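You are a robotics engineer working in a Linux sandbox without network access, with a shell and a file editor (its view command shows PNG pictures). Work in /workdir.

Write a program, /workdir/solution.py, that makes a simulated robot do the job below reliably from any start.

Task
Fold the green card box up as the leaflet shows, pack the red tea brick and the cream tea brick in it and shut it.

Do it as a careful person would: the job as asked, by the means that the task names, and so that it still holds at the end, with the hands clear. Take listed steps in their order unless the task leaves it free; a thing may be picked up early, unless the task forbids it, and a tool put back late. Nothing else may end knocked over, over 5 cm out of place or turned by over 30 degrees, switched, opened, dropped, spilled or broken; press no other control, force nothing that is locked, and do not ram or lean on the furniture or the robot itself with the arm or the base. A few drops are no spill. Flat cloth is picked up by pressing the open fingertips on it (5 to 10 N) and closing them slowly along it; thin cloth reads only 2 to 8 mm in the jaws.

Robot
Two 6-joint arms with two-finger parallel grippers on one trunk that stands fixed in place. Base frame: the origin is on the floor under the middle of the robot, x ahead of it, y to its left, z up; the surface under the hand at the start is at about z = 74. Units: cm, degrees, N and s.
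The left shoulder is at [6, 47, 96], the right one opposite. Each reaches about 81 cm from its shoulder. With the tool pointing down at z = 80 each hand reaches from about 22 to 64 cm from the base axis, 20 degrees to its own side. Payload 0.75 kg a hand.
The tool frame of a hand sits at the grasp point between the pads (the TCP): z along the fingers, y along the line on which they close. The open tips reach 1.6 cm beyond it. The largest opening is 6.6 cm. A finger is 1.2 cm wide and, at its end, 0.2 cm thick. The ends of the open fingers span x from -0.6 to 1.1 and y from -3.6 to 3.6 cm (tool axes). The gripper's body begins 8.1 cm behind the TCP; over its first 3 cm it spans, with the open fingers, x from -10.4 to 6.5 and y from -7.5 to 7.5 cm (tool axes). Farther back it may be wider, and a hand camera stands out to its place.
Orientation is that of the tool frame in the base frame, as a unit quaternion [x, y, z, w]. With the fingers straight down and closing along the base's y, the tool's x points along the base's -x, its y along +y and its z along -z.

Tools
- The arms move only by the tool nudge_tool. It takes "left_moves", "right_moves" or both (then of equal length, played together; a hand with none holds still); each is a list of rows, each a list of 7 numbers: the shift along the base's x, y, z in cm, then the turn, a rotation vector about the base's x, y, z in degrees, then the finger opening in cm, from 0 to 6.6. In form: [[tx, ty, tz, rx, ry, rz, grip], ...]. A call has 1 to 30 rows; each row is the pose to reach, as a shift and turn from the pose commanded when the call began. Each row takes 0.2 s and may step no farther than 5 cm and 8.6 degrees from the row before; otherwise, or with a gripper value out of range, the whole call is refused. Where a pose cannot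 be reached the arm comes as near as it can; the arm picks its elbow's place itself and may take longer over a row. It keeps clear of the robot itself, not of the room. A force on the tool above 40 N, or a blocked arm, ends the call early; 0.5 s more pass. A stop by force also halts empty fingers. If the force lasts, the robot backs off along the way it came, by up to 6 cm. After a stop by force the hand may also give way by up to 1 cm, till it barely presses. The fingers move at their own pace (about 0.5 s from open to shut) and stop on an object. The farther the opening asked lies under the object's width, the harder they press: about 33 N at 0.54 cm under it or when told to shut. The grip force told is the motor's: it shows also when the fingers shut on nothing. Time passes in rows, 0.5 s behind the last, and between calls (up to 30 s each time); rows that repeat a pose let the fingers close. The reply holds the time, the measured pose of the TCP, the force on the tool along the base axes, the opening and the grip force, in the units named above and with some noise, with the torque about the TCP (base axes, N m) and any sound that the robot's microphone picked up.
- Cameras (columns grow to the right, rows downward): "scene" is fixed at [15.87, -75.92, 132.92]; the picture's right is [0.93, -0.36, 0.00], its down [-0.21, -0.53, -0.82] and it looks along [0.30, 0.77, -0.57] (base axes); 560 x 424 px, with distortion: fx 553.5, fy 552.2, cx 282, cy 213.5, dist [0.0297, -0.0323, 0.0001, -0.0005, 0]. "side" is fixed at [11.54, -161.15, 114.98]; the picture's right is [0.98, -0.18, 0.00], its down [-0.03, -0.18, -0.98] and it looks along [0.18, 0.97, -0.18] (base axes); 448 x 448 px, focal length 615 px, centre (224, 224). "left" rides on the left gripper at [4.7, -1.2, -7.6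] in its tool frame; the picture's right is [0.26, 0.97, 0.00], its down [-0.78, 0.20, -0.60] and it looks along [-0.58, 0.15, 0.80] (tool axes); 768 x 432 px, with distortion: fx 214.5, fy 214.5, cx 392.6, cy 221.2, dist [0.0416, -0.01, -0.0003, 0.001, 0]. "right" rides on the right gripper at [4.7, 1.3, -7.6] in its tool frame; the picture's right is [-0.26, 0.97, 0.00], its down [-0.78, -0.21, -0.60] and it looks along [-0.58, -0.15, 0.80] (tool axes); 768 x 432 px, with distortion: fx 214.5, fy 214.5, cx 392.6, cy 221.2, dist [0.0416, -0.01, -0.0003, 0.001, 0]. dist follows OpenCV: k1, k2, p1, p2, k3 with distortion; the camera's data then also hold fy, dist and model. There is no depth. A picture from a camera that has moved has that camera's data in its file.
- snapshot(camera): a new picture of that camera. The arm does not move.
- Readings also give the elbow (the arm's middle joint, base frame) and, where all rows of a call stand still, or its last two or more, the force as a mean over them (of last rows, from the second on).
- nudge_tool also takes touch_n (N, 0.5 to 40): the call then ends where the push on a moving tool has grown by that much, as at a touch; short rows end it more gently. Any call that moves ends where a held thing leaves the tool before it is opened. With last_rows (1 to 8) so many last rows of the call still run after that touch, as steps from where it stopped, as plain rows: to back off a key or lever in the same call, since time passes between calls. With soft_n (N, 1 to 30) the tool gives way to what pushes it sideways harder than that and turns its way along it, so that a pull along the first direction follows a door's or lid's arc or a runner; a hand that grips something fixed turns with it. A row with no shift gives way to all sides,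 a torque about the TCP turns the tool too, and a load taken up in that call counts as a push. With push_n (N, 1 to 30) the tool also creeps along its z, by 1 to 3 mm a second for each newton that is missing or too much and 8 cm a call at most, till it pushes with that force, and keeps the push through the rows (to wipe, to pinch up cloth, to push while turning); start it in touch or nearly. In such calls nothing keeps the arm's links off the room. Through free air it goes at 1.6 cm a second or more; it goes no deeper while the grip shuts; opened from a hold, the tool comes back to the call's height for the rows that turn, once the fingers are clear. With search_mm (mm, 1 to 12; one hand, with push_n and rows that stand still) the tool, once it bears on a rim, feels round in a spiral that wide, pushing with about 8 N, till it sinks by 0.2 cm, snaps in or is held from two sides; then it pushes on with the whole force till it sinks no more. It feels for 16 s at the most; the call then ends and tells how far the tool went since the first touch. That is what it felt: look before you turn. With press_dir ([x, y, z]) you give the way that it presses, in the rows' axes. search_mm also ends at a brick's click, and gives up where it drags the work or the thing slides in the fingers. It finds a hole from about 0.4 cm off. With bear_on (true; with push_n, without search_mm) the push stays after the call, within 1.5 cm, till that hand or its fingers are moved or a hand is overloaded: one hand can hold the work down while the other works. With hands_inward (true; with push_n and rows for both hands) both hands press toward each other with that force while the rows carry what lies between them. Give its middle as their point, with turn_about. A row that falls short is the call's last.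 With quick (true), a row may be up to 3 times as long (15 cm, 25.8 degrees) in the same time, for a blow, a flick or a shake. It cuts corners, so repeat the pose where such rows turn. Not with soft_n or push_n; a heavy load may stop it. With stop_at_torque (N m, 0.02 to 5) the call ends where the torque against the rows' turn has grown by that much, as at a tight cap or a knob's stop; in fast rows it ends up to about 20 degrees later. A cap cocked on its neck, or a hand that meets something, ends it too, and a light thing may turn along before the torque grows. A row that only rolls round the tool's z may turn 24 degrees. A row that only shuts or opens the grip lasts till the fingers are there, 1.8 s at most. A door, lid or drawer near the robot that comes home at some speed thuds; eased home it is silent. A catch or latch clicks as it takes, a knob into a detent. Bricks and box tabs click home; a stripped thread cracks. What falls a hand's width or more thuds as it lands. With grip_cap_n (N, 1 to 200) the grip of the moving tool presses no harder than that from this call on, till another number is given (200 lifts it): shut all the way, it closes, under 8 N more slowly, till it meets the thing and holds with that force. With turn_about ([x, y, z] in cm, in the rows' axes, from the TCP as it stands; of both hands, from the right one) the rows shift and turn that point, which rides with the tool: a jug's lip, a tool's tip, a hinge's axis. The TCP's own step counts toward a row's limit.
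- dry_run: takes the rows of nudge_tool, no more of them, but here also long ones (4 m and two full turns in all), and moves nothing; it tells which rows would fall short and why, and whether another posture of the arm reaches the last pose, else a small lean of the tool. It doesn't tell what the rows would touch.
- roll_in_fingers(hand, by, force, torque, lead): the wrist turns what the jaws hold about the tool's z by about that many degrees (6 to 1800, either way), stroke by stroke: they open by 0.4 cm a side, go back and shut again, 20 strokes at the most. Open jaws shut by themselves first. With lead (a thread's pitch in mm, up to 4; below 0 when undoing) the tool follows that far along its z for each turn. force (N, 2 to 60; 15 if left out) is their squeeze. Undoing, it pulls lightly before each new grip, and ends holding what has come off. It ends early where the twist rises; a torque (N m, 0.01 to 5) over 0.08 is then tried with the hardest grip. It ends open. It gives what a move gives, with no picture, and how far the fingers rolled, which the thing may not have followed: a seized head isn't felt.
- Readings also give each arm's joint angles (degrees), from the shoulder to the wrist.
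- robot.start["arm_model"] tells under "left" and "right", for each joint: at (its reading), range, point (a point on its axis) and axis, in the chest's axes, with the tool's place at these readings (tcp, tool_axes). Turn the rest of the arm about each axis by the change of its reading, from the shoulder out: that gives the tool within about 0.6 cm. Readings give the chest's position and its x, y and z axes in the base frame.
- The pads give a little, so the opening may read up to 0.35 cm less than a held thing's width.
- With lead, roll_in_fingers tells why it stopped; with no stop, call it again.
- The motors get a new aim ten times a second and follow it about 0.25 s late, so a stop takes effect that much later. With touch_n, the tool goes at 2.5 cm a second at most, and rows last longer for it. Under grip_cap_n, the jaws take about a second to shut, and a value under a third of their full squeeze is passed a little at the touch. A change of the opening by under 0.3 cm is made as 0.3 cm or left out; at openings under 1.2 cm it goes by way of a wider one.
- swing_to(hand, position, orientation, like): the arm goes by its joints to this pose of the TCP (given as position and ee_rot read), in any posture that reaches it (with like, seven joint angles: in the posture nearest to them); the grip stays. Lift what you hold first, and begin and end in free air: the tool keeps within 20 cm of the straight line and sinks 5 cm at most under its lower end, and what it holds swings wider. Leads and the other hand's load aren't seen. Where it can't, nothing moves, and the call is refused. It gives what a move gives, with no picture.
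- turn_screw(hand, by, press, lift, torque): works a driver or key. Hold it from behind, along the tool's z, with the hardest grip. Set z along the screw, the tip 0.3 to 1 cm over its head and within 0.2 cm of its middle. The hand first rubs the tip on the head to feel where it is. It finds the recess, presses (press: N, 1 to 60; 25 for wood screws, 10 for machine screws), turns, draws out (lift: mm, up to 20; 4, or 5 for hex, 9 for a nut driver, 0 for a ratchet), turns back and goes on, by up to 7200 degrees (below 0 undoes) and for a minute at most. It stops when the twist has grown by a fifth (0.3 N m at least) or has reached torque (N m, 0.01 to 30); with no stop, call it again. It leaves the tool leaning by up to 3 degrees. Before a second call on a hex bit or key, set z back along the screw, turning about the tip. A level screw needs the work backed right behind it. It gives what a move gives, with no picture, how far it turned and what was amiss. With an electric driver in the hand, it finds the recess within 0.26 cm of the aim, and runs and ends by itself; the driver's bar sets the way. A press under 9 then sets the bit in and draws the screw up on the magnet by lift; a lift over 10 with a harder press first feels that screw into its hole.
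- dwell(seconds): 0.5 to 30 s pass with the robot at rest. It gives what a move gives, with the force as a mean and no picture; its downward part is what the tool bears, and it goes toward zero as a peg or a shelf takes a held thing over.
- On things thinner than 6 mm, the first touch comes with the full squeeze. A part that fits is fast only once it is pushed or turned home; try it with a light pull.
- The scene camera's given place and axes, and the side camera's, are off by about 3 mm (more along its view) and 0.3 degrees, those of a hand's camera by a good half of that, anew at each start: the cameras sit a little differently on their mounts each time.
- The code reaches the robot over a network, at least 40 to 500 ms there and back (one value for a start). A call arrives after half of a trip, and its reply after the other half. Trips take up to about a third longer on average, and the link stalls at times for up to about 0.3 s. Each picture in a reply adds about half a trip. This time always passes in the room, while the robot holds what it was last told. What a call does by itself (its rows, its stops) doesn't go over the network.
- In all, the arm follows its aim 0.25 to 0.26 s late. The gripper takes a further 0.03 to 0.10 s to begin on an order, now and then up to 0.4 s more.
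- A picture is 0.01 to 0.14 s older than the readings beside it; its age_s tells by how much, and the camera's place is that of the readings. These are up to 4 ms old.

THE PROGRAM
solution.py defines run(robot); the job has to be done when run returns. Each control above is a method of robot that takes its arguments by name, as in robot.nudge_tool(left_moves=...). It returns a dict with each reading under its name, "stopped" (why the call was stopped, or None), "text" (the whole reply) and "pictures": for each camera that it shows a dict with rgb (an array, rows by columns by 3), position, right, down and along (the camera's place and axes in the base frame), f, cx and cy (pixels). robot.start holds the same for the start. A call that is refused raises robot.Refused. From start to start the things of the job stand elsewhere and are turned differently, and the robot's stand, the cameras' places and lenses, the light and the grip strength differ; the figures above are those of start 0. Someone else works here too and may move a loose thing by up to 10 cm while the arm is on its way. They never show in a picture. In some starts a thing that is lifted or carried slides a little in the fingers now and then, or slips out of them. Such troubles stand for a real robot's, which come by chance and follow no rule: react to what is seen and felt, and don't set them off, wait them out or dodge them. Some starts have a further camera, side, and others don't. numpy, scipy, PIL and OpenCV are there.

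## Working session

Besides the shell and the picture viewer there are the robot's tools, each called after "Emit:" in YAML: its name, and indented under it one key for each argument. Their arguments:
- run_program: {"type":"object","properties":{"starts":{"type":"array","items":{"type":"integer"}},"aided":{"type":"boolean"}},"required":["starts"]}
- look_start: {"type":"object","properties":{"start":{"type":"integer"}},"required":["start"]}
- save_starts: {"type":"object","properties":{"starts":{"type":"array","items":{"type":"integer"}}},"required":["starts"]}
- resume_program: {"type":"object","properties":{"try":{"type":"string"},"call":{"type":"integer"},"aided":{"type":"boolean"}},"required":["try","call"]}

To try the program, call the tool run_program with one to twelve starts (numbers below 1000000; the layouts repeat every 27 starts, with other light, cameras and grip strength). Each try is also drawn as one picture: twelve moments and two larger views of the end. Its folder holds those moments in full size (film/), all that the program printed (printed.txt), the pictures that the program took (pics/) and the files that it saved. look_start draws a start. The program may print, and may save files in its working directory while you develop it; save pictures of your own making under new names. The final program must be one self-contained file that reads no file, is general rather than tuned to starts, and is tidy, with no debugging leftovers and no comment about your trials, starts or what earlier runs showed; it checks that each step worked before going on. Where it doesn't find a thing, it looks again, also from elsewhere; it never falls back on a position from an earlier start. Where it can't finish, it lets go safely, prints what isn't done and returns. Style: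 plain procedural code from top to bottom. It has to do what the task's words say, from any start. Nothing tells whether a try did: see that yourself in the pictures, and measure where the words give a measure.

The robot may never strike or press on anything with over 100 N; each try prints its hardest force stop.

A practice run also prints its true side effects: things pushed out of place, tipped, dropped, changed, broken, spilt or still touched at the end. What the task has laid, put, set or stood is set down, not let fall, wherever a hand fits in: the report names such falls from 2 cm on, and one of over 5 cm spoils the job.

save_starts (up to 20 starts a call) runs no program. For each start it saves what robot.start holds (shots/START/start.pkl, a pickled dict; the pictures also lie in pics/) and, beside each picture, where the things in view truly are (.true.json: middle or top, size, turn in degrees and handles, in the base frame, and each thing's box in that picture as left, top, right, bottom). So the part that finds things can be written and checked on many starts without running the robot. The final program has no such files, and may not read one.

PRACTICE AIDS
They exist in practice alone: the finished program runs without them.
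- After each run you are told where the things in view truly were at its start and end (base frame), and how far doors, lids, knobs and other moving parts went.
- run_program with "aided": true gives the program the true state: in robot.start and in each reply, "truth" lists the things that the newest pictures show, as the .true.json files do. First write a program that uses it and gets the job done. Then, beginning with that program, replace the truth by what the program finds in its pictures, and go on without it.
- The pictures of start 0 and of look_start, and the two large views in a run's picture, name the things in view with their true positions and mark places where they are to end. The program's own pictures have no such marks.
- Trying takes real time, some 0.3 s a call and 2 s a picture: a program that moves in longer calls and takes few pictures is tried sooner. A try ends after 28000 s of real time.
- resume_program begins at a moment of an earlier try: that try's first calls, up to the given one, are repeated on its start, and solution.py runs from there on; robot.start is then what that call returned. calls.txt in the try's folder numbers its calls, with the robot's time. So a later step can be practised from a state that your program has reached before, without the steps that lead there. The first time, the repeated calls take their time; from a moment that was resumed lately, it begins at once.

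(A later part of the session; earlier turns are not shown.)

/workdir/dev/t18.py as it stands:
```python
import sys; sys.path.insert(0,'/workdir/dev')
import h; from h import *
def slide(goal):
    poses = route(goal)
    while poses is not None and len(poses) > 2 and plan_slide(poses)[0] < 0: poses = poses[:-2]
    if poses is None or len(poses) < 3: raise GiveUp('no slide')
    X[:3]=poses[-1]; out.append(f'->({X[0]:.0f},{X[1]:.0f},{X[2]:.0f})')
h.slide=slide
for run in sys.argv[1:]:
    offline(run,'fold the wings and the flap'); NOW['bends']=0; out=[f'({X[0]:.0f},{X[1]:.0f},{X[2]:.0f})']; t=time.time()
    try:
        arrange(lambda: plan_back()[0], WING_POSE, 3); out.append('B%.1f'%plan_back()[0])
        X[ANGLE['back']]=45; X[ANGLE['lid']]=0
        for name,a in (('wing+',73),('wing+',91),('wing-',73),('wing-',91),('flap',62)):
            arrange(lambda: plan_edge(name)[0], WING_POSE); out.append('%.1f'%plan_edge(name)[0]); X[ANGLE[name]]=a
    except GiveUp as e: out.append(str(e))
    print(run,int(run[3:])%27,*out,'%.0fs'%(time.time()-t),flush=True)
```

```bash
cd /workdir && cat src/50_moves.py src/80_lid.py; grep -n "STRIPS\|slope(\|fold_strip\|work_strip\|plan_strip" src/*.py dev/h.py
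```

```text
# ---------------------------------------------------------------- getting about and looking

EYE, SIGHT = np.array([4.7, 0.0, -7.6]), np.array([-0.34, 0.0, 0.94])  # a hand's camera and its clearest view
DETOURS = ((0, 0), (4, 0), (9, 2), (15, 5), (6, 12), (14, 22))  # up, and back toward the shoulder


def own_way(hand, p):
    """The azimuth from a hand's shoulder to a place."""
    d = p - ARM[hand]['shoulder']
    return np.arctan2(d[1], d[0]) / RAD


def travel(hand, p, M, grip):
    """Goes through free air by the joints, with a detour where the straight way is tighter than its ends."""
    card, start, goal, best = raised_card(), aimed(hand), (p, M, grip), (-np.inf, None)
    enough = np.minimum(np.minimum(gaps(hand, start, card), gaps(hand, goal, card)), 1.5) - 0.3
    for detours in sorted(itertools.product(DETOURS, DETOURS), key=np.sum):
        stops = [joints(hand, p + EZ * up - heading(own_way(hand, p)) * back, M)
                 for (p, M, _), (up, back) in zip((start, start, goal, goal), ((0, 0), *detours, (0, 0)))]
        stops[0], stops[1:3] = ARM[hand]['aim'] + X[OFFSET[hand]], np.clip(stops[1:3], JOINT_LOW, JOINT_HIGH)
        path = [q for a, b in zip(stops, stops[1:])
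                for q in np.linspace(a, b, 1 + int(np.ceil((np.abs(b - a) / [3, 3, 4, 7, 7, 8]).max())))[1:]] or stops[-1:]
        grips = np.linspace(start[2], grip, len(path) + 1)[1:]
        spare = np.inf
        for q, width in zip(path, grips):
            spare = min(spare, (gaps(hand, (*chain(hand, q)[:2], width), card) - enough).min())
            if spare < best[0]:
                break
        else:
            best = spare, list(zip(path, grips))
        if best[0] >= 0:
            break
    if best[0] < 0: print(f'tight travel {hand} {best[0]:.1f}')  # dev
    ARM[hand]['trim'] = np.zeros(6)
    run_joints(hand, best[1], push=(0, 0, 0))
    recall_command(hand)


def park(hand):
    """Takes a hand up and to its own side, out of the way."""
    p = np.array([30, 32 if hand == 'left' else -32, TABLE + 27])
    pose = p, leaning(own_way(hand, p), 0), 6.6
    if not is_at(hand, pose):
        travel(hand, *pose)


def let_go(hand):
    """Stops pushing, opens the fingers a little and draws them back into free air."""
    p, M, grip = aimed(hand)
    if gaps(hand, (p, M, grip), raised_card())[4:].min() < 0:
        go(hand, grip=min(opening(hand) + 1.2, 6.6), push=(0, 0, 0), grip_cap_n=200)
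        shift(hand, EZ * 2 - M[:, 2] * 5)


def viewpoints(hand, target, distance=22):
    """Poses from which a hand's camera sees a place, each from another side."""
    card = raised_card()
    for skew, roll, usual in ((0, 0, 0), (-25, 80, 20), (25, -80, 20), (0, 150, 20), (0, -150, 20)):
        for tilt, far in sorted(itertools.product(range(-20, 46, 5), (0, 4, 9)),
                                key=lambda way: abs(way[0] - usual) + 3 * way[1]):
            M = leaning(own_way(hand, target) + skew, tilt, roll)
            pose = target - M @ (EYE + SIGHT * (distance + far)), M, 6.6
            if margin(hand, [pose]) > 3 and gaps(hand, pose, card).min() > 1:
                yield pose
                break


def expect(angles, spread=25):
    """Notes at about which angles some creases should now be."""
    for name in angles:
        k = ANGLE[name]
        X[k], COV[k], COV[:, k] = angles[name], 0, 0
        COV[k, k] = spread ** 2


def unknown():
    return [name for name in ANGLE if COV[ANGLE[name], ANGLE[name]] > 6 ** 2]


def springy():
    """The creases that are bent and free to move."""
    return {name for name in ANGLE if X[ANGLE[name]] > 3} - NOW['locked']


def look(hand, here=True):
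    """Finds the box and the creases in doubt with a hand's camera: from where it is, then from other sides."""
    doubt(slice(0, 3), (0.4, 0.4, 1.2))
    doubt(OFFSET[hand], 0.1)
    doubt([ANGLE[name] for name in springy()], 1.5)
    middles = [on_panel(name, np.mean(PANELS[name][3], 0))[0] for name in unknown()]
    doubted, seen = set(), False
    for pose in itertools.chain([None] * here, viewpoints(hand, np.mean(middles or [at(0, 0, 0)], 0))):
        if pose:
            travel(hand, *pose)
        found = update(take(hand), *((14, 45) if pose else (4, 9)))
        report(hand, found)  # dev
        if found:
            unmet = {name for name in springy() - doubted for part in NOW['unmet'] if hangs_on(part, name)}
            expect({name: X[ANGLE[name]] for name in unmet}, 15)
            doubted, seen = doubted | unmet, True
            if not unknown():
                return
    if not seen:
        expect({name: X[ANGLE[name]] for name in springy()}, 10)
        find_box(overview())
        report(hand, True)  # dev


def is_at(hand, pose):
    p, M, _ = aimed(hand)
    return np.linalg.norm(p - pose[0]) < 1.5 and np.linalg.norm(turn_of(M @ pose[1].T)) < 5


def approach(hand, pose_for):
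    """Goes to a pose that is given by the box's place, and checks that place from there."""
    if not is_at(hand, pose_for()):
        travel(hand, *pose_for())
        before = X[:3].copy()
        look(hand)
        if apart(X[:3], before) > 3:
            raise Jam('the box has been moved')
    if not is_at(hand, pose_for()):
        travel(hand, *pose_for())


def till(done, step, tries, what):
    """Repeats a step till it has worked; after a move that ended early, and half way, the hands let go and look anew."""
    for attempt in range(tries):
        if done():
            return
        try:
            if attempt == tries // 2 + 1:
                look_anew()
            if not done():
                step()
        except Jam as jam:
            print('JAM', NOW['robot'].n, what)  # dev
            print(f'Looking again: {jam}.')
            look_anew()
    if not done():
        raise GiveUp(what)


def look_anew():
    back_off()
    look('left', False)
    find_bricks()


def back_off():
    """Both hands let go and get clear."""
    for move in (let_go, park):
        for hand in HANDS:
            with contextlib.suppress(Jam):
                move(hand)


def overview():
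    """Pictures of the whole table, from both hands and from the fixed camera."""
    views = []
    park('right')
    for hand, side in zip(HANDS, (-1, 1)):
        for azimuth in (62 * side, 40 * side):
            travel(hand, ARM[hand]['shoulder'] + heading(azimuth) * 36 + EZ * 6, leaning(azimuth, 10), 6.6)
            views.append(take(hand))
        park(hand)
    return [take('scene')] + views


def survey():
    """Finds the card, the table's edge, the leaflet and the bricks, and learns how far off the arms' readings are."""
    views = overview()
    for view in views[1:]:
        sight_fingertips(view)
    X[:3] = USUAL
    find_box(views)
    for view in views:
        doubt(slice(0, 3), 0.3)
        update(view)
    for hand in HANDS[::-1]:
        map_table(views)
        find_leaflet(views)
        for pose in itertools.islice(viewpoints(hand, at(-4, 0, 0)), 3):
            travel(hand, *pose)
            update(take(hand), 14, 45)
            report(hand, True)  # dev
        park(hand)
    for colour in ('red', 'cream'):
        seek_brick(colour, views)
# ---------------------------------------------------------------- shutting the lid

LID_POSE = (45, 8, -68)


def cupping(flip, back, lid, away=0.0, ahead=0.0, grip=6.6):
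    """Tool pose with one fingertip on the lid's outer face, at its end while it is low, and the other behind the box."""
    end = on_panel('lid', (-23.8, 0), dict(back=back, lid=lid))[0]
    lean = np.interp(back + lid, (45, 100, 160, 180), (25, 40, 40, 32))
    depth = np.interp(back + lid, (72, 100, 150), (2.5, 7.3, 8.6))
    M, (cos, sin) = across(toward(1, 0, 0), lean, (flip, 0)), ray(max(back + lid, 113 - lean))
    tip = end + toward(cos, 0, -sin) * depth - toward(sin, 0, cos) * (CARD / 2 + 0.15 + away)
    tip[2] = max(tip[2], TABLE + 0.6 + grip * np.sin(lean * RAD))
    return tip + toward(ahead, 0, 0) - M @ tip_of(flip, grip), M, grip


def cupping_way(flip):
    return [cupping(flip, back, lid) for back, lid in ((24, 0), (70, 8), (90, 12), (90, 70), (90, 90))]


def push_back_up(flip):
    """Gets behind the lid and pushes till the back wall stands."""
    hand, back, lid = 'left', X[ANGLE['back']] - 4, max(X[ANGLE['lid']], 0)
    approach(hand, lambda: drawn_back(cupping(flip, back, lid, 2.0), 0, 9))
    go(hand, *cupping(flip, back, lid, 2.0))
    ARM[hand]['spot'] = tip_of(flip, 6.6)
    follow(hand, [cupping(flip, back + (92 - back) * f, lid + 12 * f, ahead=0.8 * f) for f in np.linspace(0, 1, 14)])
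    note(hand, 'back up', 'lid')  # dev


def before_front(M, u, h):
    """Tool pose with the shut fingertips at a place in the box's middle plane."""
    return at(u, 0, h) - M @ TIP, M, 0.0


def plan_shut():
    """The room there is for shutting the lid, the left hand's way round, and the right hand's axes."""
    spare, flip = best_flip(cupping_way)
    if spare < 0:
        return spare, None, None
    card = np.vstack([raised_card(dict(back=90, lid=lid)) for lid in range(20, 91, 10)])
    best = (-np.inf, None)
    for skew, tilt, roll in itertools.product((0, 20, 40, 60, 80), (18, 26, 34, 42), (0, 45, -45, 90, -90, 135, -135)):
        M = leaning(own_way('right', at(8, 0, 0)) + skew, tilt, roll)
        way = [before_front(M, 7.7, 0.4), before_front(M, 6.1, 6.8)]
        most = min(1.5 if abs(roll) > 90 else 0.1, margin('right', way + [drawn_back(way[0], 6)]) / 2 - 1) - 0.005 * tilt
        if most > best[0]:
            there = min(most, gap_to_hand(way[0], card, False) - 1, room('right', way[:1], cupping_way(flip)[3:]))
            best = (there, M) if there > best[0] else best
    return min(spare, best[0] + 0.4, on_table(at(10, 0, 0))), flip, best[1]


def stand_before(M):
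    """Brings the right fingertips up to the front wall and plants them there as a stop."""
    follow('right', [before_front(M, 9.6, 1.3), before_front(M, 7.6, 1.3)], pace=1.0)
    settle('right', 0.2)
    ARM['right']['spot'] = TIP
    go('right', *before_front(M, 7.6, 0.4), push=-EZ * 11)


def flap_height():
    """How high the edge of the flap hangs over the front wall, as the right camera shows it."""
    expect({'back': 89}, 2)
    expect({'lid': 66}, 10)
    expect({'flap': 60}, 5.5)
    doubt(slice(0, 3), (0.7, 0.7, 1.5))
    found = update(take('right'))
    report('right', found)  # dev
    return on_panel('flap', (-27, 0))[0][2] - TABLE if found else 6.5


def tuck_flap(flip, M):
    """The right hand bends the flap in while the left brings the lid down. Tells whether the flap stayed in."""
    go('right', push=(0, 0, 0))
    follow('right', [before_front(M, 10.5, 2), before_front(M, 9.5, 7.6)])
    settle('right', 0.2)
    lid, edge = 68, flap_height()
    for _ in range(3):
        if abs(edge - 6.5) > 0.5:
            lid += np.clip(4 * (edge - 6.5), -7, 7)
            go('left', *cupping(flip, 90, lid, grip=5.2))
            edge = flap_height()
    note('right', f'beside {lid:.0f} edge {edge:.1f}', 'lid')  # dev
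    edge = np.clip(edge, 5.3, 7.5)
    for u, h, force in ((7.6, edge + 1.0, 1), (6.8, edge + 0.6, 4), (6.1, edge + 0.2, 5)):
        go('left', push=toward(2 + 0.8 * force, 0, -3), rest=0)
        go('right', *before_front(M, u, h), push=toward(-force, 0, -1), pace=0.5)
    note('right', f'pushed {local(fingertip("right",0))}', 'lid')  # dev
    for h, more in ((min(edge - 0.5, 6.0), 5), (5.2, 10), (4.3, 14)):
        go('right', *before_front(M, 6.1, h), push=toward(-5, 0, -3), pace=0.5)
        go('left', *cupping(flip, 90, lid + more, grip=5.0), push=toward(5, 0, -5))
    go('left', push=toward(5, 0, -8))
    note('right', f'down {local(fingertip("right",0))}', 'lid')  # dev
    stayed = (fingertip('right', 0) - at(6.25, 0, 0)) @ toward(1, 0, 0) < 0
    go('right', *before_front(M, 6.5, 5.2), push=(0, 0, 0), pace=0.5)
    note('right', f'eased {local(fingertip("right",0))}', 'lid')  # dev
    go('right', *before_front(M, 8, 6), pace=0.5)
    note('right', 'off', 'lid')  # dev
    return stayed


def is_tucked():
    """Whether the right camera shows the lid down as far as it comes with the flap inside the wall."""
    expect({'back': 88}, 3)
    expect({'lid': 80, 'flap': 82}, 10)
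    doubt(slice(0, 3), (0.5, 0.5, 1))
    found = update(take('right'))
    report('right', found)  # dev
    return found and X[ANGLE['back']] + X[ANGLE['lid']] > 163


def shut():
    """With the right hand before the box as a stop, pushes the lid up and over, tucks the flap in and presses it home."""
    arrange(lambda: plan_shut()[0], LID_POSE, 3)
    _, flip, M = plan_shut()
    park('left')
    approach('right', lambda: drawn_back(before_front(M, 9.6, 1.3), 3, 5))
    stand_before(M)
    stop, start = fingertip('right', 0), max(X[ANGLE['lid']], 0) + 14
    try:
        push_back_up(flip)
        X[:2] += toward((fingertip('right', 0) - stop) @ toward(1, 0, 0), 0, 0)[:2]
        print('stop gave', local(stop), local(fingertip('right', 0)))  # dev
        follow('left', [cupping(flip, 90, lid, ahead=0.5) for lid in np.linspace(min(start, 68), 68, 8)],
               pace=1.0, push=toward(2, 0, -4))
        go('left', *cupping(flip, 90, 68, grip=5.2))
        NOW['tucks'] += 1
        if not (tuck_flap(flip, M) and is_tucked()) and NOW['tucks'] % 3:
            raise Jam('the flap has not gone in')
        go('right', *before_front(M, 10.5, 5.5))
        stand_before(M)
        for lid, force in ((85, 8), (90, 12), (92, 20)):
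            go('left', *cupping(flip, 90, lid, grip=5.2), push=toward(4, 0, -force))
        note('right', 'pressed', 'lid')  # dev
        NOW['robot'].dwell(seconds=10)
        go('left', push=(0, 0, 0))
        shift('left', toward(-0.5, 0, 1.5), pace=0.3)
        go('left', *drawn_back(cupping(flip, 60, 50, 2.0), 0, 5))
    finally:
        expect({'back': 55, 'lid': 55}, 8)
    unpin('right')
    park('left')
    park('right')
    see_lid()


def see_lid():
    """Tells a shut lid from one that has sprung open by which of the two fits a picture better."""
    travel('left', *next(viewpoints('left', at(-3, 0, 0), 30)))
    view = take('left')
    doubt(slice(0, 3), (0.5, 0.5, 1.5))
    known, results = (X.copy(), COV.copy()), []
    for back, lid, flap, spread in ((87, 94, 85, 3), (86, 76, 75, 5), (55, 55, 70, 8)):
        X[:], COV[:] = known
        expect({'lid': lid, 'flap': flap}, spread)
        expect({'back': back}, 1.5 if back > 80 else spread)
        results.append(match(view, X, COV))
    print('see_lid', [(round(merit(r)), r[0][[ANGLE['back'], ANGLE['lid']]].round()) for r in results])  # dev
    found = accept(max(results, key=merit))
    report('left', found)  # dev
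    if not found:
        look('left', False)
    if X[ANGLE['back']] > 80 and not is_shut():
        park('left')
        expect({'lid': 86}, 7)
        look('right', False)


def is_shut():
    return X[ANGLE['back']] > 80 and X[ANGLE['back']] + X[ANGLE['lid']] > 173
src/60_fold.py:4:STRIPS = {'flap': ((-23.8, 0), (-1, 0), 3.2)}
src/60_fold.py:6:    STRIPS['side' + tag] = ((0, sign * 7.65), (0, sign), 4.15)
src/60_fold.py:7:    STRIPS['wing' + tag] = ((-18.4, sign * 7.2), (0, sign), 3.35)
src/60_fold.py:11:def slope(name):
src/60_fold.py:30:    (u, v), out, _ = STRIPS[name]
src/60_fold.py:40:    (u, v), out, _ = STRIPS[name]
src/60_fold.py:81:    (u, v), out, width = STRIPS[name]
src/60_fold.py:82:    out, rest, flip = toward(*out, 0), max(slope(name), 0), style[0]
src/60_fold.py:122:    radius, (cos, sin) = 0.62 * min(STRIPS[name][2], inset), ray(angle)
src/60_fold.py:129:    rest, width = slope(name), STRIPS[name][2]
src/60_fold.py:151:def plan_strip(name):
src/60_fold.py:153:    (u, v), out, width = STRIPS[name]
src/60_fold.py:163:def work_strip(name, goal):
src/60_fold.py:165:    arrange(lambda: plan_strip(name)[0], (40, 13, -50))
src/60_fold.py:166:    _, style, hand = plan_strip(name)
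src/60_fold.py:170:    low = slope(name) < (46 if NOW['tries'] < 8 else 37)
src/60_fold.py:178:        expect({name: slope(name) + 22 if low else 0.55 * goal})
src/60_fold.py:181:    for _ in range(0 if slope(name) < 46 else 3):
src/60_fold.py:182:        before = X[:3].copy(), slope(name)
src/60_fold.py:183:        expect({name: slope(name)}, 20)
src/60_fold.py:185:        if apart(X[:3], before[0]) < 0.8 and abs(slope(name) - before[1]) < 5:
src/60_fold.py:189:def fold_strip(name, goal, enough):
src/60_fold.py:192:    till(lambda: slope(name) >= enough + 3 - 3 * NOW['bends'], lambda: work_strip(name, goal), 14, f'the {name} is not up')
src/60_fold.py:196:    for name in sorted(('side+', 'side-'), key=lambda name: -plan_strip(name)[0]):
src/60_fold.py:197:        fold_strip(name, 150, 78)
src/62_ears.py:101:        fold_strip(PANELS[name][0], 150, 78)
```

```bash
cd /workdir && cat src/62_ears.py src/70_front.py; grep -n "astride\|straddle\|over(" src/*.py | grep -v "^src/60_fold"
```

```text
# ---------------------------------------------------------------- holding the card down, folding the ears

PIN_SPOTS = {'right': [(13.5, 0), (14, -5.5), (14, 5.5), (9, -4), (2, -1)],
             'left': [(-2, 0), (-9, 0), (-14, 0), (-14, 5), (-20, 0)]}


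def pinning(hand, u, v, tilt, roll):
    """Tool pose with the shut fingertips on a spot of the card."""
    M = leaning(own_way(hand, at(u, v, 0)), tilt, roll)
    return at(u, v, CARD + 0.5 * np.sin(tilt * RAD) * abs(np.cos(roll * RAD))) - M @ TIP, M, 0.0


def plan_pin(hand, spots, other_way):
    """The room a hand has for pressing on one of some spots while the other works, and what gives its pose there."""
    best, card = (-np.inf, None), raised_card()
    for k, (u, v) in enumerate(spots):
        for tilt, roll in itertools.product(range(0, 43, 6), (0, 155, -155, 90, -90)):
            pose_for = functools.partial(pinning, hand, u, v, tilt, roll)
            pose = pose_for()
            most = min(1.5, margin(hand, [pose, drawn_back(pose, 6)]) / 2 - 1, on_table(at(u, v, 0)) - 1)
            most -= 0.1 * k + 0.005 * tilt
            if most > best[0]:
                spare = min(most, room(hand, [pose], other_way), 3 * gap_to_hand(pose, card) - 1)
                best = (spare, pose_for) if spare > best[0] else best
    return best


def drawn_back(pose, back, up=0.0):
    p, M, grip = pose
    return p - M[:, 2] * back + EZ * up, M, grip


def pin(hand, pose_for, force):
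    """Holds the card down with a hand's fingertips."""
    approach(hand, lambda: drawn_back(pose_for(), 3, 6))
    ARM[hand]['spot'] = TIP
    follow(hand, [drawn_back(pose_for(), 3, 2), drawn_back(pose_for(), 0, 0.5)], pace=2.0, rest=0)
    go(hand, *pose_for(), push=-EZ * force)


def unpin(hand):
    go(hand, push=(0, 0, 0), rest=0)
    go(hand, *drawn_back(aimed(hand), 4, 6), pace=2.0)


def pinching(name, spot, along, flip, grip, angles, back=0.0):
    """Tool pose with the fingers on either face of a panel; spot and along are given on the flat blank."""
    place, own = on_panel(name, spot, angles)
    M = axes(own @ [*along, 0], flip * own[:, 2])
    return place - M @ (TIP + EZ * back), M, grip


def on_ear(name, style, angle, grip, back=0.0):
    """Tool pose with the fingers on either face of an ear, from above."""
    (u, v), (flip, lean) = PANELS[name][1], style
    along = ray(lean)[::-1] * np.sign([u, -v])
    return pinching(name, (u + 3.0 * np.sign(u), 10.0 * np.sign(v)), along, flip, grip, {name: angle}, back)


def plan_ear(name):
    """Which hand folds an ear, how, and where the other one holds the card down; first comes the room it has."""
    plans = []
    for hand in HANDS:
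        for style in [(flip, lean) for lean in (0, 8, -8, 16, -16) for flip in (1, -1)]:
            way = [on_ear(name, style, angle, 0) for angle in range(0, 151, 30)] + [on_ear(name, style, 0, 0, 5)]
            plans.append((min(room(hand, way), 2) - 0.02 * abs(style[1]), hand, style, way))
    plans = sorted(plans, key=lambda plan: -plan[0])[:3]
    for k, (spare, hand, style, way) in enumerate(plans):
        pin_spare, pose_for = plan_pin(other(hand), PIN_SPOTS[other(hand)], way) if spare > 0 else (spare, None)
        plans[k] = min(spare, pin_spare), hand, style, pose_for
    return max(plans, key=lambda plan: plan[0])


def turn_panel(hand, name, pose_for, goal, clear):
    """Takes a panel between the fingers, turns it round its crease to a goal, holds it there and eases it back."""
    rest, back = X[ANGLE[name]], 0.62 * goal - 3
    go(hand, *pose_for(rest, 2.4, clear - 2.8))
    settle(hand, 0.2)
    go(hand, *pose_for(rest, 2.4))
    go(hand, *pose_for(rest, 0))
    caught=opening(hand)  # dev
    try:
        follow(hand, [pose_for(angle, 0) for angle in np.linspace(rest, goal, 20)[1:]], spin=8, rest=4)
        note(hand, f'roll {name} got {caught}->{opening(hand)} want {goal} miss {turn(EZ*X[2]).T@(tool(hand)[0]-aimed(hand)[0])}', name)  # dev
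        NOW['robot'].dwell(seconds=10)
        follow(hand, [pose_for(angle, 0) for angle in np.linspace(goal, back, 9)[1:]], spin=8, rest=0)
        go(hand, *pose_for(back, 2.4))
        go(hand, *pose_for(back, 2.4, clear), pace=2.0)
    finally:
        expect({name: back - 10}, 28)


def has_sunk(side):
    """Whether a side stands too low while it can still be bent on, with both its ears straight."""
    return X[ANGLE[side]] < 72 and max(X[ANGLE[name]] for name in NAMES if PANELS[name][0] == side) < 15


def work_ear(name):
    """One hand holds the card down while the other folds an ear in."""
    if has_sunk(PANELS[name][0]):
        fold_strip(PANELS[name][0], 150, 78)
        NOW['bends'] = 0
    arrange(lambda: plan_ear(name)[0], (40, 13, -50))
    _, hand, style, pose_for = plan_ear(name)
    park(hand)
    pin(other(hand), pose_for, 16)
    approach(hand, lambda: on_ear(name, style, X[ANGLE[name]], 2.4, 5))
    if has_sunk(PANELS[name][0]):
        raise Jam('the side has sprung back')
    turn_panel(hand, name, functools.partial(on_ear, name, style), 147, 5)
    NOW['bends'] += 1
    unpin(other(hand))
    look(hand)


def fold_ears():
    for name in ('front ear+', 'back ear+', 'back ear-', 'front ear-'):
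        NOW['bends'] = 0
        till(lambda: X[ANGLE[name]] >= 83 - 2 * NOW['bends'], lambda: work_ear(name), 5, f'the {name} is not in')
# ---------------------------------------------------------------- the double front wall

WALL = ('front', 'top', 'inner')
LOCKED = {'front': 89.5, 'top': 83, 'inner': 97, 'side+': 89, 'side-': 89, 'front ear+': 90, 'front ear-': 90}
# the three angles to go through while creasing the top of the wall, each with the push along the front wall
HEM = (((55, 8, 7), 8), ((57, 12, 10), 15), ((58, 16, 12), 15), ((59, 20, 12), 15), ((59, 25, 12), 15), ((57, 32, 11), 15),
       ((51, 43, 11), 15), ((40, 60, 11), 14), ((6, 106, 10), 8), ((8, 60, 5), 0))


def wall_angles():
    return np.array([X[ANGLE[name]] for name in WALL])


def on_edge(style, angle, back=0.0):
    """Tool pose with the outer fingertip against the front panel's edge, the panel raised as a whole to an angle."""
    M = across(toward(1, 0, 0), -21, style)
    cos, sin = ray(angle) * (8.83 + back)
    return at(6.92 + cos, 0, sin + corner(style)) - M @ tip_of(style[0], 5), M, 5.0


def on_inner_wall(style, angles, grip, back=0.0):
    """Tool pose with the fingers on either face of the inner wall."""
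    place = on_panel('inner', (13.7 + corner(style), 0), dict(zip(WALL, angles)))[0]
    M = across(toward(1, 0, 0), max(sum(angles), 36) - 90, style)
    return place - M @ TIP - across(toward(1, 0, 0), sum(angles) - 90, (1, 0))[:, 2] * back, M, grip


def behind_wall(style, angle, back=0.0):
    """Tool pose with the open jaws round the front panel, the outer finger behind the front wall."""
    M = across(toward(1, 0, 0), -30, style)
    cos, sin = ray(max(angle, 55))
    apex = on_panel('front', (11.4, 0), dict(front=angle))[0]
    tip = apex + toward(sin, 0, -cos) * CARD / 2 - toward(cos, 0, sin) * 1.5 + toward(back, 0, 0)
    tip += toward(cos, 0, sin) / sin * max(TABLE + 0.25 - tip[2], 0)
    return tip + EZ * corner(style) - M @ tip_of(style[0], 6.6), M, 6.6


def compass(style, u, h):
    """Tool pose with the inner fingertip at a place and the outer one, lower down, behind the upright front wall."""
    span, drop = 7.15 - u, max(h - np.interp(h, (1.9, 3.0, 4.8, 7.0), (1.3, 1.6, 2.7, 3.5)), 0)
    grip, M = np.hypot(span, drop), across(toward(1, 0, 0), -np.arctan2(drop, span) / RAD, style)
    return at(u, 0, h + corner(style)) - M @ tip_of(-style[0], grip), M, grip


def rolling(style, curl):
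    """The same with the inner fingertip on the inner wall, which is curled over by an angle."""
    inner = np.interp(curl, (65, 90, 140, 160, 180), (21, 42, 48, 80, 105))
    u, h = np.array([6.92, 4.24]) + ray(90 + curl - inner) * 0.68 + ray(90 + curl) * 3.0 + ray(curl) * CARD / 2
    return compass(style, u, h)


def clamping(style, grip, lean=0.0, height=1.6):
    """Tool pose with the fingers on either side of the double wall."""
    M = across(toward(1, 0, 0), lean, style)
    return at(6.58, 0, height + corner(style)) - M @ TIP, M, grip


def front_way(style):
    """The main poses that making the front wall goes through."""
    return [on_edge(style, 0), on_edge(style, 62, -1.2), on_inner_wall(style, (22, 0, 0), 0, 3.5),
            on_inner_wall(style, (22, 0, 0), 0), on_inner_wall(style, HEM[-2][0], 0), behind_wall(style, 9),
            compass(style, 3.0, 8.6), clamping(style, 0, 18)]


def plan_front():
    """The room the right hand has to make the front wall, its style, and two poses for the left to hold the card."""
    landing = at(17.5, 0, 0)[None]
    spare, style = best_style('right', front_way)
    spare = min(spare + 0.5, on_table(landing)[0], gap_to_things(landing) - 1)
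    if spare < 0:
        return spare, None, None, None
    far = plan_pin('left', [(-9, 2), (-9, 5)], [on_inner_wall(style, HEM[-3][0], 0)])
    near = plan_pin('left', [(-1.5, 4), (-3, 4)], [on_edge(style, 62, -1.2), behind_wall(style, 88), rolling(style, 75)])
    return min(spare, far[0] + 0.5, near[0] + 0.5), style, far[1], near[1]


def lift_edge(style, low, goal):
    """Presses a fingertip against the edge of the front panel and raises it slowly from one angle to another."""
    hand, down = 'right', int(low == 0)
    go(hand, *on_edge(style, low, 0.9), push=-EZ * 4 * down)
    go(hand, *on_edge(style, low), push=toward(-13, 0, -4 * down))
    go(hand, push=toward(-13, 0, -down))
    follow(hand, [on_edge(style, angle) for angle in np.arange(low + 1, goal + 0.5, 1.0)], push=toward(-12, 0, 0.5))


def lift_front(style):
    """Carries the front panel up and over. A flat one is first held up a little, till the fingertip fits under it."""
    hand, low = 'right', max(X[ANGLE['front']] - 9, 0)
    approach(hand, lambda: drawn_back(on_edge(style, low, 0.9), 0, 6))
    go(hand, *drawn_back(on_edge(style, low, 0.9), 0, 0.8))
    settle(hand)
    ARM[hand]['spot'] = tip_of(style[0], 5)
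    expect({'front': 20}, 10)
    if low == 0:
        lift_edge(style, 0, 7)
        NOW['robot'].dwell(seconds=15)
        note(hand, 'held', 'inner')  # dev
        go(hand, *on_edge(style, 2, 1.5), push=(0, 0, 0))
    lift_edge(style, low, 18)
    follow(hand, [on_edge(style, angle, np.interp(angle, (25, 62), (0, -1.2))) for angle in np.linspace(25, 62, 8)],
           push=toward(-3, 0, 0), pace=1.0)
    note(hand, 'lift', 'inner')  # dev
    go(hand, *on_edge(style, 35, 2), push=(0, 0, 0))


def hem(style):
    """Pinches the inner wall and bends it over, pushing along the front wall so that the wall's top takes the crease."""
    hand = 'right'
    approach(hand, lambda: on_inner_wall(style, wall_angles(), 2.0, 3.5))
    angles = wall_angles()
    go(hand, *on_inner_wall(style, angles, 2.0, 3.5))
    settle(hand, 0.2)
    go(hand, *on_inner_wall(style, angles, 2.0))
    go(hand, grip=0)
    ARM[hand]['spot'] = TIP + EZ * 2
    expect({'front': 40, 'top': 20}, 15)
    holding_back, worst = 0, 0
    for goal, force in HEM:
        cos, sin = ray(goal[0] + 7)
        outward = toward(sin, 0, -cos)
        follow(hand, [on_inner_wall(style, step, 0) for step in np.linspace(angles, goal, 6)[1:]],
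               push=toward(-cos, 0, -sin) * force + outward * holding_back * force / 15, spin=6)
        angles, ahead = goal, (aimed(hand)[0] - tool(hand)[0]) @ outward
        holding_back, worst = np.clip(holding_back + 3 * (ahead - np.clip(ahead, -0.6, 0.2)), -3, 7), max(worst, ahead)
        note(hand, f'hem {goal} ahead {ahead:.2f} hold {holding_back:.1f}', 'inner' if goal[1] in (20, 32, 60, 106) else None)  # dev
    expect({'inner': 4}, 5)
    if worst < 2.5:
        expect({'top': 54}, 12)
        expect({'front': 12}, 5)
    go(hand, grip=2.4)
    go(hand, *on_inner_wall(style, angles, 2.4, 4))


def crease_front():
    """Lifts the front panel off the table or, once it is off, creases the top of the wall."""
    arrange(lambda: plan_front()[0], USUAL, 2)
    _, style, far, near = plan_front()
    pose_for, step = (near, lift_front) if X[ANGLE['front']] < 14 else (far, hem)
    park('right')
    pin('left', pose_for, 18)
    step(style)
    unpin('left')
    look('right')


def raise_front(style):
    """Pushes the front wall upright from behind and brings the other finger over the inner wall."""
    hand, rest = 'right', X[ANGLE['front']]
    approach(hand, lambda: drawn_back(behind_wall(style, rest, 1.0), 8))
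    go(hand, *drawn_back(behind_wall(style, rest, 1.0), 0, 0.3))
    settle(hand, 0.2)
    ARM[hand]['spot'] = tip_of(style[0], 6.6)
    expect({'front': 60, 'inner': 40})
    go(hand, *behind_wall(style, rest), push=toward(-3, 0, 0))
    for start, goal in itertools.pairwise(np.linspace(rest, 87, 4)):
        cos, sin = ray(goal)
        follow(hand, [behind_wall(style, angle) for angle in np.linspace(start, goal, 4)[1:]],
               push=toward(-5 * sin - 2 * cos, 0, 3 * cos), pace=0.8, rest=0)
    note(hand, 'raised', 'inner')  # dev
    ARM[hand]['spot'] = TIP
    follow(hand, [compass(style, 2.0, 8.0), compass(style, 3.0, 8.6)], pace=0.8, push=toward(-3, 0, 0))


def roll_over(style):
    """Curls the inner wall over the ears with one fingertip; half way the left hand makes room."""
    hand, curl = 'right', 65
    follow(hand, [compass(style, 3.8, 7.0)], pace=0.4)
    for goal, (u, h) in ((95, (-1, -6)), (115, (0, -10)), (130, (0, -8)), (150, (0, -4)), (172, (0, -3))):
        follow(hand, [rolling(style, step) for step in np.linspace(curl, goal, 4)[1:]], push=toward(u, 0, h), pace=0.4)
        curl = goal
        for force in (13, 17, 21):
            if goal == 130 and fingertip(hand, -style[0])[2] > TABLE + 3.3:
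                go(hand, push=-EZ * force)
        if goal in (95, 130, 172): note(hand, f'roll {goal} tip {local(fingertip(hand,-style[0]))}', 'inner')  # dev
        if goal == 95:
            unpin('left')
            shift('left', toward(-8, 0, 3))
    if fingertip(hand, -style[0])[2] > TABLE + 3:
        raise Jam('the inner wall does not go down')


def latch(style):
    """Squeezes the double wall and strokes the inner one down till the tabs click. Gives the wall's thickness."""
    hand = 'right'
    for squeeze in (16, 22, 200, 13, 19):
        go(hand, *clamping(style, 1.7, -3, 2.4), push=(0, 0, 0))
        go(hand, grip=0, grip_cap_n=squeeze, rest=3)
        note(hand, f'squeeze {squeeze} g {opening(hand)} clicks {NOW["clicks"]}', 'inner')  # dev
        thickness = opening(hand)
        if thickness < 0.3:
            raise Jam('the double wall is not between the fingers')
        if NOW['clicks'] < 2:
            go(hand, *clamping(style, 0, 0, 2.2), push=-EZ * 14, rest=0)
            go(hand, *clamping(style, 0, 18, 1.2), push=-EZ * 19, spin=3)
            note(hand, f'stroke g {opening(hand)} clicks {NOW["clicks"]}', 'inner')  # dev
        go(hand, grip=1.7, grip_cap_n=200, push=(0, 0, 0))
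        if NOW['clicks'] >= 2:
            break
    go(hand, grip=3.5)
    go(hand, *clamping(style, 3.5, 0, 8))
    return thickness


def stays_up():
    """Whether the front wall stands upright by itself, as it does only with its tabs in their slots."""
    expect({'front': 75, 'top': 75}, 14)
    expect({'inner': 80})
    look('right')
    return X[ANGLE['front']] > 85 and 'front' not in unknown()


def make_front():
    """Raises the front wall and rolls its top and inner wall over the ears."""
    arrange(lambda: plan_front()[0], USUAL, 3)
    _, style, _, near = plan_front()
    if X[ANGLE['front']] < 75:
        pin('left', near, 18)
        raise_front(style)
        roll_over(style)
    else:
        approach('right', lambda: clamping(style, 5, 0, 7.5))
        go('right', *clamping(style, 5, 0, 2.4))
    flat = latch(style) < 4 * CARD
    park('left')
    doubt(slice(0, 3), (0.7, 0.7, 2))
    if NOW['clicks'] >= 2 or (stays_up() and flat):
        expect(LOCKED, 0.1)
        NOW['locked'] = set(LOCKED)
        look('right')


def fold_front():
    till(lambda: X[ANGLE['top']] > 40, crease_front, 10, 'the top of the front wall is not creased')
    NOW['clicks'] = 0
    till(lambda: NOW['locked'], make_front, 4, 'the front wall is not locked')
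src/65_carry.py:39:    return astride(name, style, X[ANGLE[name]], radius, grip)
src/70_front.py:164:def roll_over(style):
src/70_front.py:219:        roll_over(style)
```

```bash
cd /workdir && cat src/65_carry.py; cat dev/ed.py dev/wrap.py; grep -n "slope\|STRIPS" dev/h.py dev/t18.py
```

```text
# ---------------------------------------------------------------- moving the box

USUAL = np.array([40, 7, -55.0])  # a pose of the box at which both arms reach it well
STANDS = np.array(block(range(32, 53, 2), range(-5, 20, 2), range(-105, -34, 5)), float)


def apart(a, b):
    """How unlike two poses of the box are, in cm."""
    return np.linalg.norm((np.array(a) - b) * [1, 1, 0.22], axis=-1)


def with_box_at(pose, function, *arguments):
    """What a function would give if the box stood at another pose."""
    own = X[:3].copy()
    X[:3] = pose
    result = function(*arguments)
    X[:3] = own
    return result


def footing():
    """What the box has to spare toward other things, the table's edge and the robot's stand."""
    points = outline_points(X)[::4]
    return min(gap_to_things(points) - 1.5, on_table(at(-4.5, 0, 0)) - 4, points[:, 0].min() - 12,
               points[points[:, 2] > TABLE + 3, 0].min(initial=99) - PLATE[0] - 1.5)


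def route(goal):
    """Poses through which the box can slide to a goal without touching anything, if there are such."""
    start, least = X[:3].copy(), min(footing(), 0) - 0.1
    f = np.linspace(0, 1, int(max(np.linalg.norm((goal - start)[:2]) / 1.5, abs(goal[2] - start[2]) / 5)) + 3)[:, None]
    for aside in sorted(block((0, -3, 3, -7, 7), (0, -3, 3, -7, 7), (0, -12, 12)), key=lambda aside: apart(aside, 0)):
        poses = start + (goal - start) * f + np.sin(np.pi * f) * aside
        if all(with_box_at(pose, footing) > least for pose in poses):
            return poses


def on_side(name, style, radius=2.1, grip=0.0):
    return astride(name, style, X[ANGLE[name]], radius, grip)


def plan_slide(poses):
    """The room there is for sliding the box through some poses, and the style, hand and side that have most."""
    poses = poses[np.linspace(0, len(poses) - 1, 6).astype(int)]
    plans = [(*best_style(hand, lambda style: [with_box_at(pose, on_side, name, style) for pose in poses]), hand, name)
             for hand in HANDS for name in ('side-', 'side+') if X[ANGLE[name]] > 60]
    return max(plans, key=lambda plan: plan[0])


def slide(goal):
    """Takes the box by a raised side and slides it toward a goal, as far as one grip allows."""
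    poses = route(goal)
    while poses is not None and len(poses) > 2 and plan_slide(poses)[0] < 0:
        poses = poses[:-2]
    if poses is None or len(poses) < 3:
        raise GiveUp('the box cannot be moved to where the hands reach it')
    _, style, hand, name = plan_slide(poses)
    print(f'slide {X[:3]} -> {poses[-1]} {hand} {name} {style}')  # dev
    park(other(hand))
    approach(hand, lambda: on_side(name, style, 7.5, 2.6))
    poses = poses + np.linspace(1, 0, len(poses))[:, None] * (X[:3] - poses[0])
    go(hand, *on_side(name, style, 5.2, 2.6))
    settle(hand, 0.3)
    go(hand, *on_side(name, style, grip=2.6))
    go(hand, grip=0)
    follow(hand, [with_box_at(pose, on_side, name, style) for pose in poses[1:]])
    X[:3] = poses[-1]
    go(hand, grip=2.6)
    go(hand, *on_side(name, style, 7.5, 2.6), pace=2.0)
    look(hand)


def best_pressing(spot, goal):
    """The room there is for pressing on a spot and drawing it to a goal, the two tool poses, and the hand."""
    plans = []
    for hand, tilt, roll in itertools.product(HANDS, range(0, 41, 4), (0, 160, -160)):
        M = leaning(own_way(hand, spot), tilt, roll)
        way = [(p - M @ TIP + EZ * corner((1, tilt)), M, 2.5) for p in (spot, goal)]
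        plans.append((min(room(hand, way + [drawn_back(way[0], 2, 4)]), 1.5) - 0.01 * tilt, way, hand))
    return max(plans, key=lambda plan: plan[0])


def drag(hand, way):
    """Presses the fingertips on a flat thing and draws it along."""
    park(other(hand))
    travel(hand, *drawn_back(way[0], 2, 4))
    ARM[hand]['spot'] = TIP
    go(hand, *way[0], push=-EZ * 7)
    go(hand, *way[1], push=-EZ * 7 + unit(way[1][0] - way[0][0]) * 2, pace=1.0)
    go(hand, push=(0, 0, 0), rest=0)
    go(hand, *drawn_back(way[1], 2, 4))


def drag_card(need):
    """Draws the card, which has no raised side yet, to a place near by where a step has more room, if there is one."""
    best, way, spot = min(need() + 0.4, 1.1) if need() > 0 else -np.inf, None, at(-3, 0, CARD)
    least = min(footing(), 0.5) - 0.1
    for step in sorted(np.array(block(range(-14, 15, 2), range(-14, 15, 2), [0])), key=np.linalg.norm)[1:]:
        cost = 0.03 * np.linalg.norm(step)
        if 1.1 - cost > best and all(with_box_at(X[:3] + step * f, footing) > least for f in (0.5, 1)):
            there = min(with_box_at(X[:3] + step, need), 1.1)
            if there - cost > max(best, -0.3):
                spare, pressed, hand = best_pressing(spot, spot + step * 1.1)
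                if spare > 0:
                    best, way = there - cost, (hand, pressed, step)
    if way:
        print(f'drag card {way[2]} {way[0]}')  # dev
        drag(*way[:2])
        X[:3] += way[2]
        doubt(slice(0, 3), (1, 1, 3))
        look(way[0], False)
    return bool(way)


def arrange(need, usual, leeway=np.inf):
    """Unless a step has room as it is, moves the box to a pose where it has, as near as can be to the usual one."""
    for _ in range(5):
        if max(X[ANGLE['side+']], X[ANGLE['side-']]) <= 60:
            if drag_card(need):
                continue
            break
        spare = need()
        best, goal = (min(spare + 0.3, 1) - 0.06 * max(apart(X[:3], usual) - leeway, 0) if spare > 0 else -np.inf), None
        for pose in STANDS[np.argsort(apart(STANDS, usual))]:
            cost = 0.15 + 0.06 * apart(pose, usual)
            if 1 - cost <= best:
                break
            if apart(pose, X[:3]) > 2.5 and with_box_at(pose, footing) > 0.5:
                there = with_box_at(pose, need)
                if there > 0.3 and min(there, 1) - cost > best and route(pose) is not None:
                    best, goal = min(there, 1) - cost, pose
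        if goal is None:
            break
        slide(goal)
    if need() < 0:
        raise GiveUp('there is no place for the box where the hands have room')
def sub(f,a,b,n=1):
    f='/workdir/src/'+f.removesuffix('.py')+'.py'; s=open(f).read(); assert a in s,(f,a); open(f,'w').write(s.replace(a,b) if n==0 else s.replace(a,b,n))
def cut(f,a,b,new):
    f='/workdir/src/'+f.removesuffix('.py')+'.py'; s=open(f).read(); i=s.index(a); j=s.index(b,i+1) if b else len(s); open(f,'w').write(s[:i]+new+s[j:])
import sys; sys.path.insert(0,'/workdir/dev')
import h
def run(robot): h.run(h.Rec(robot))
```

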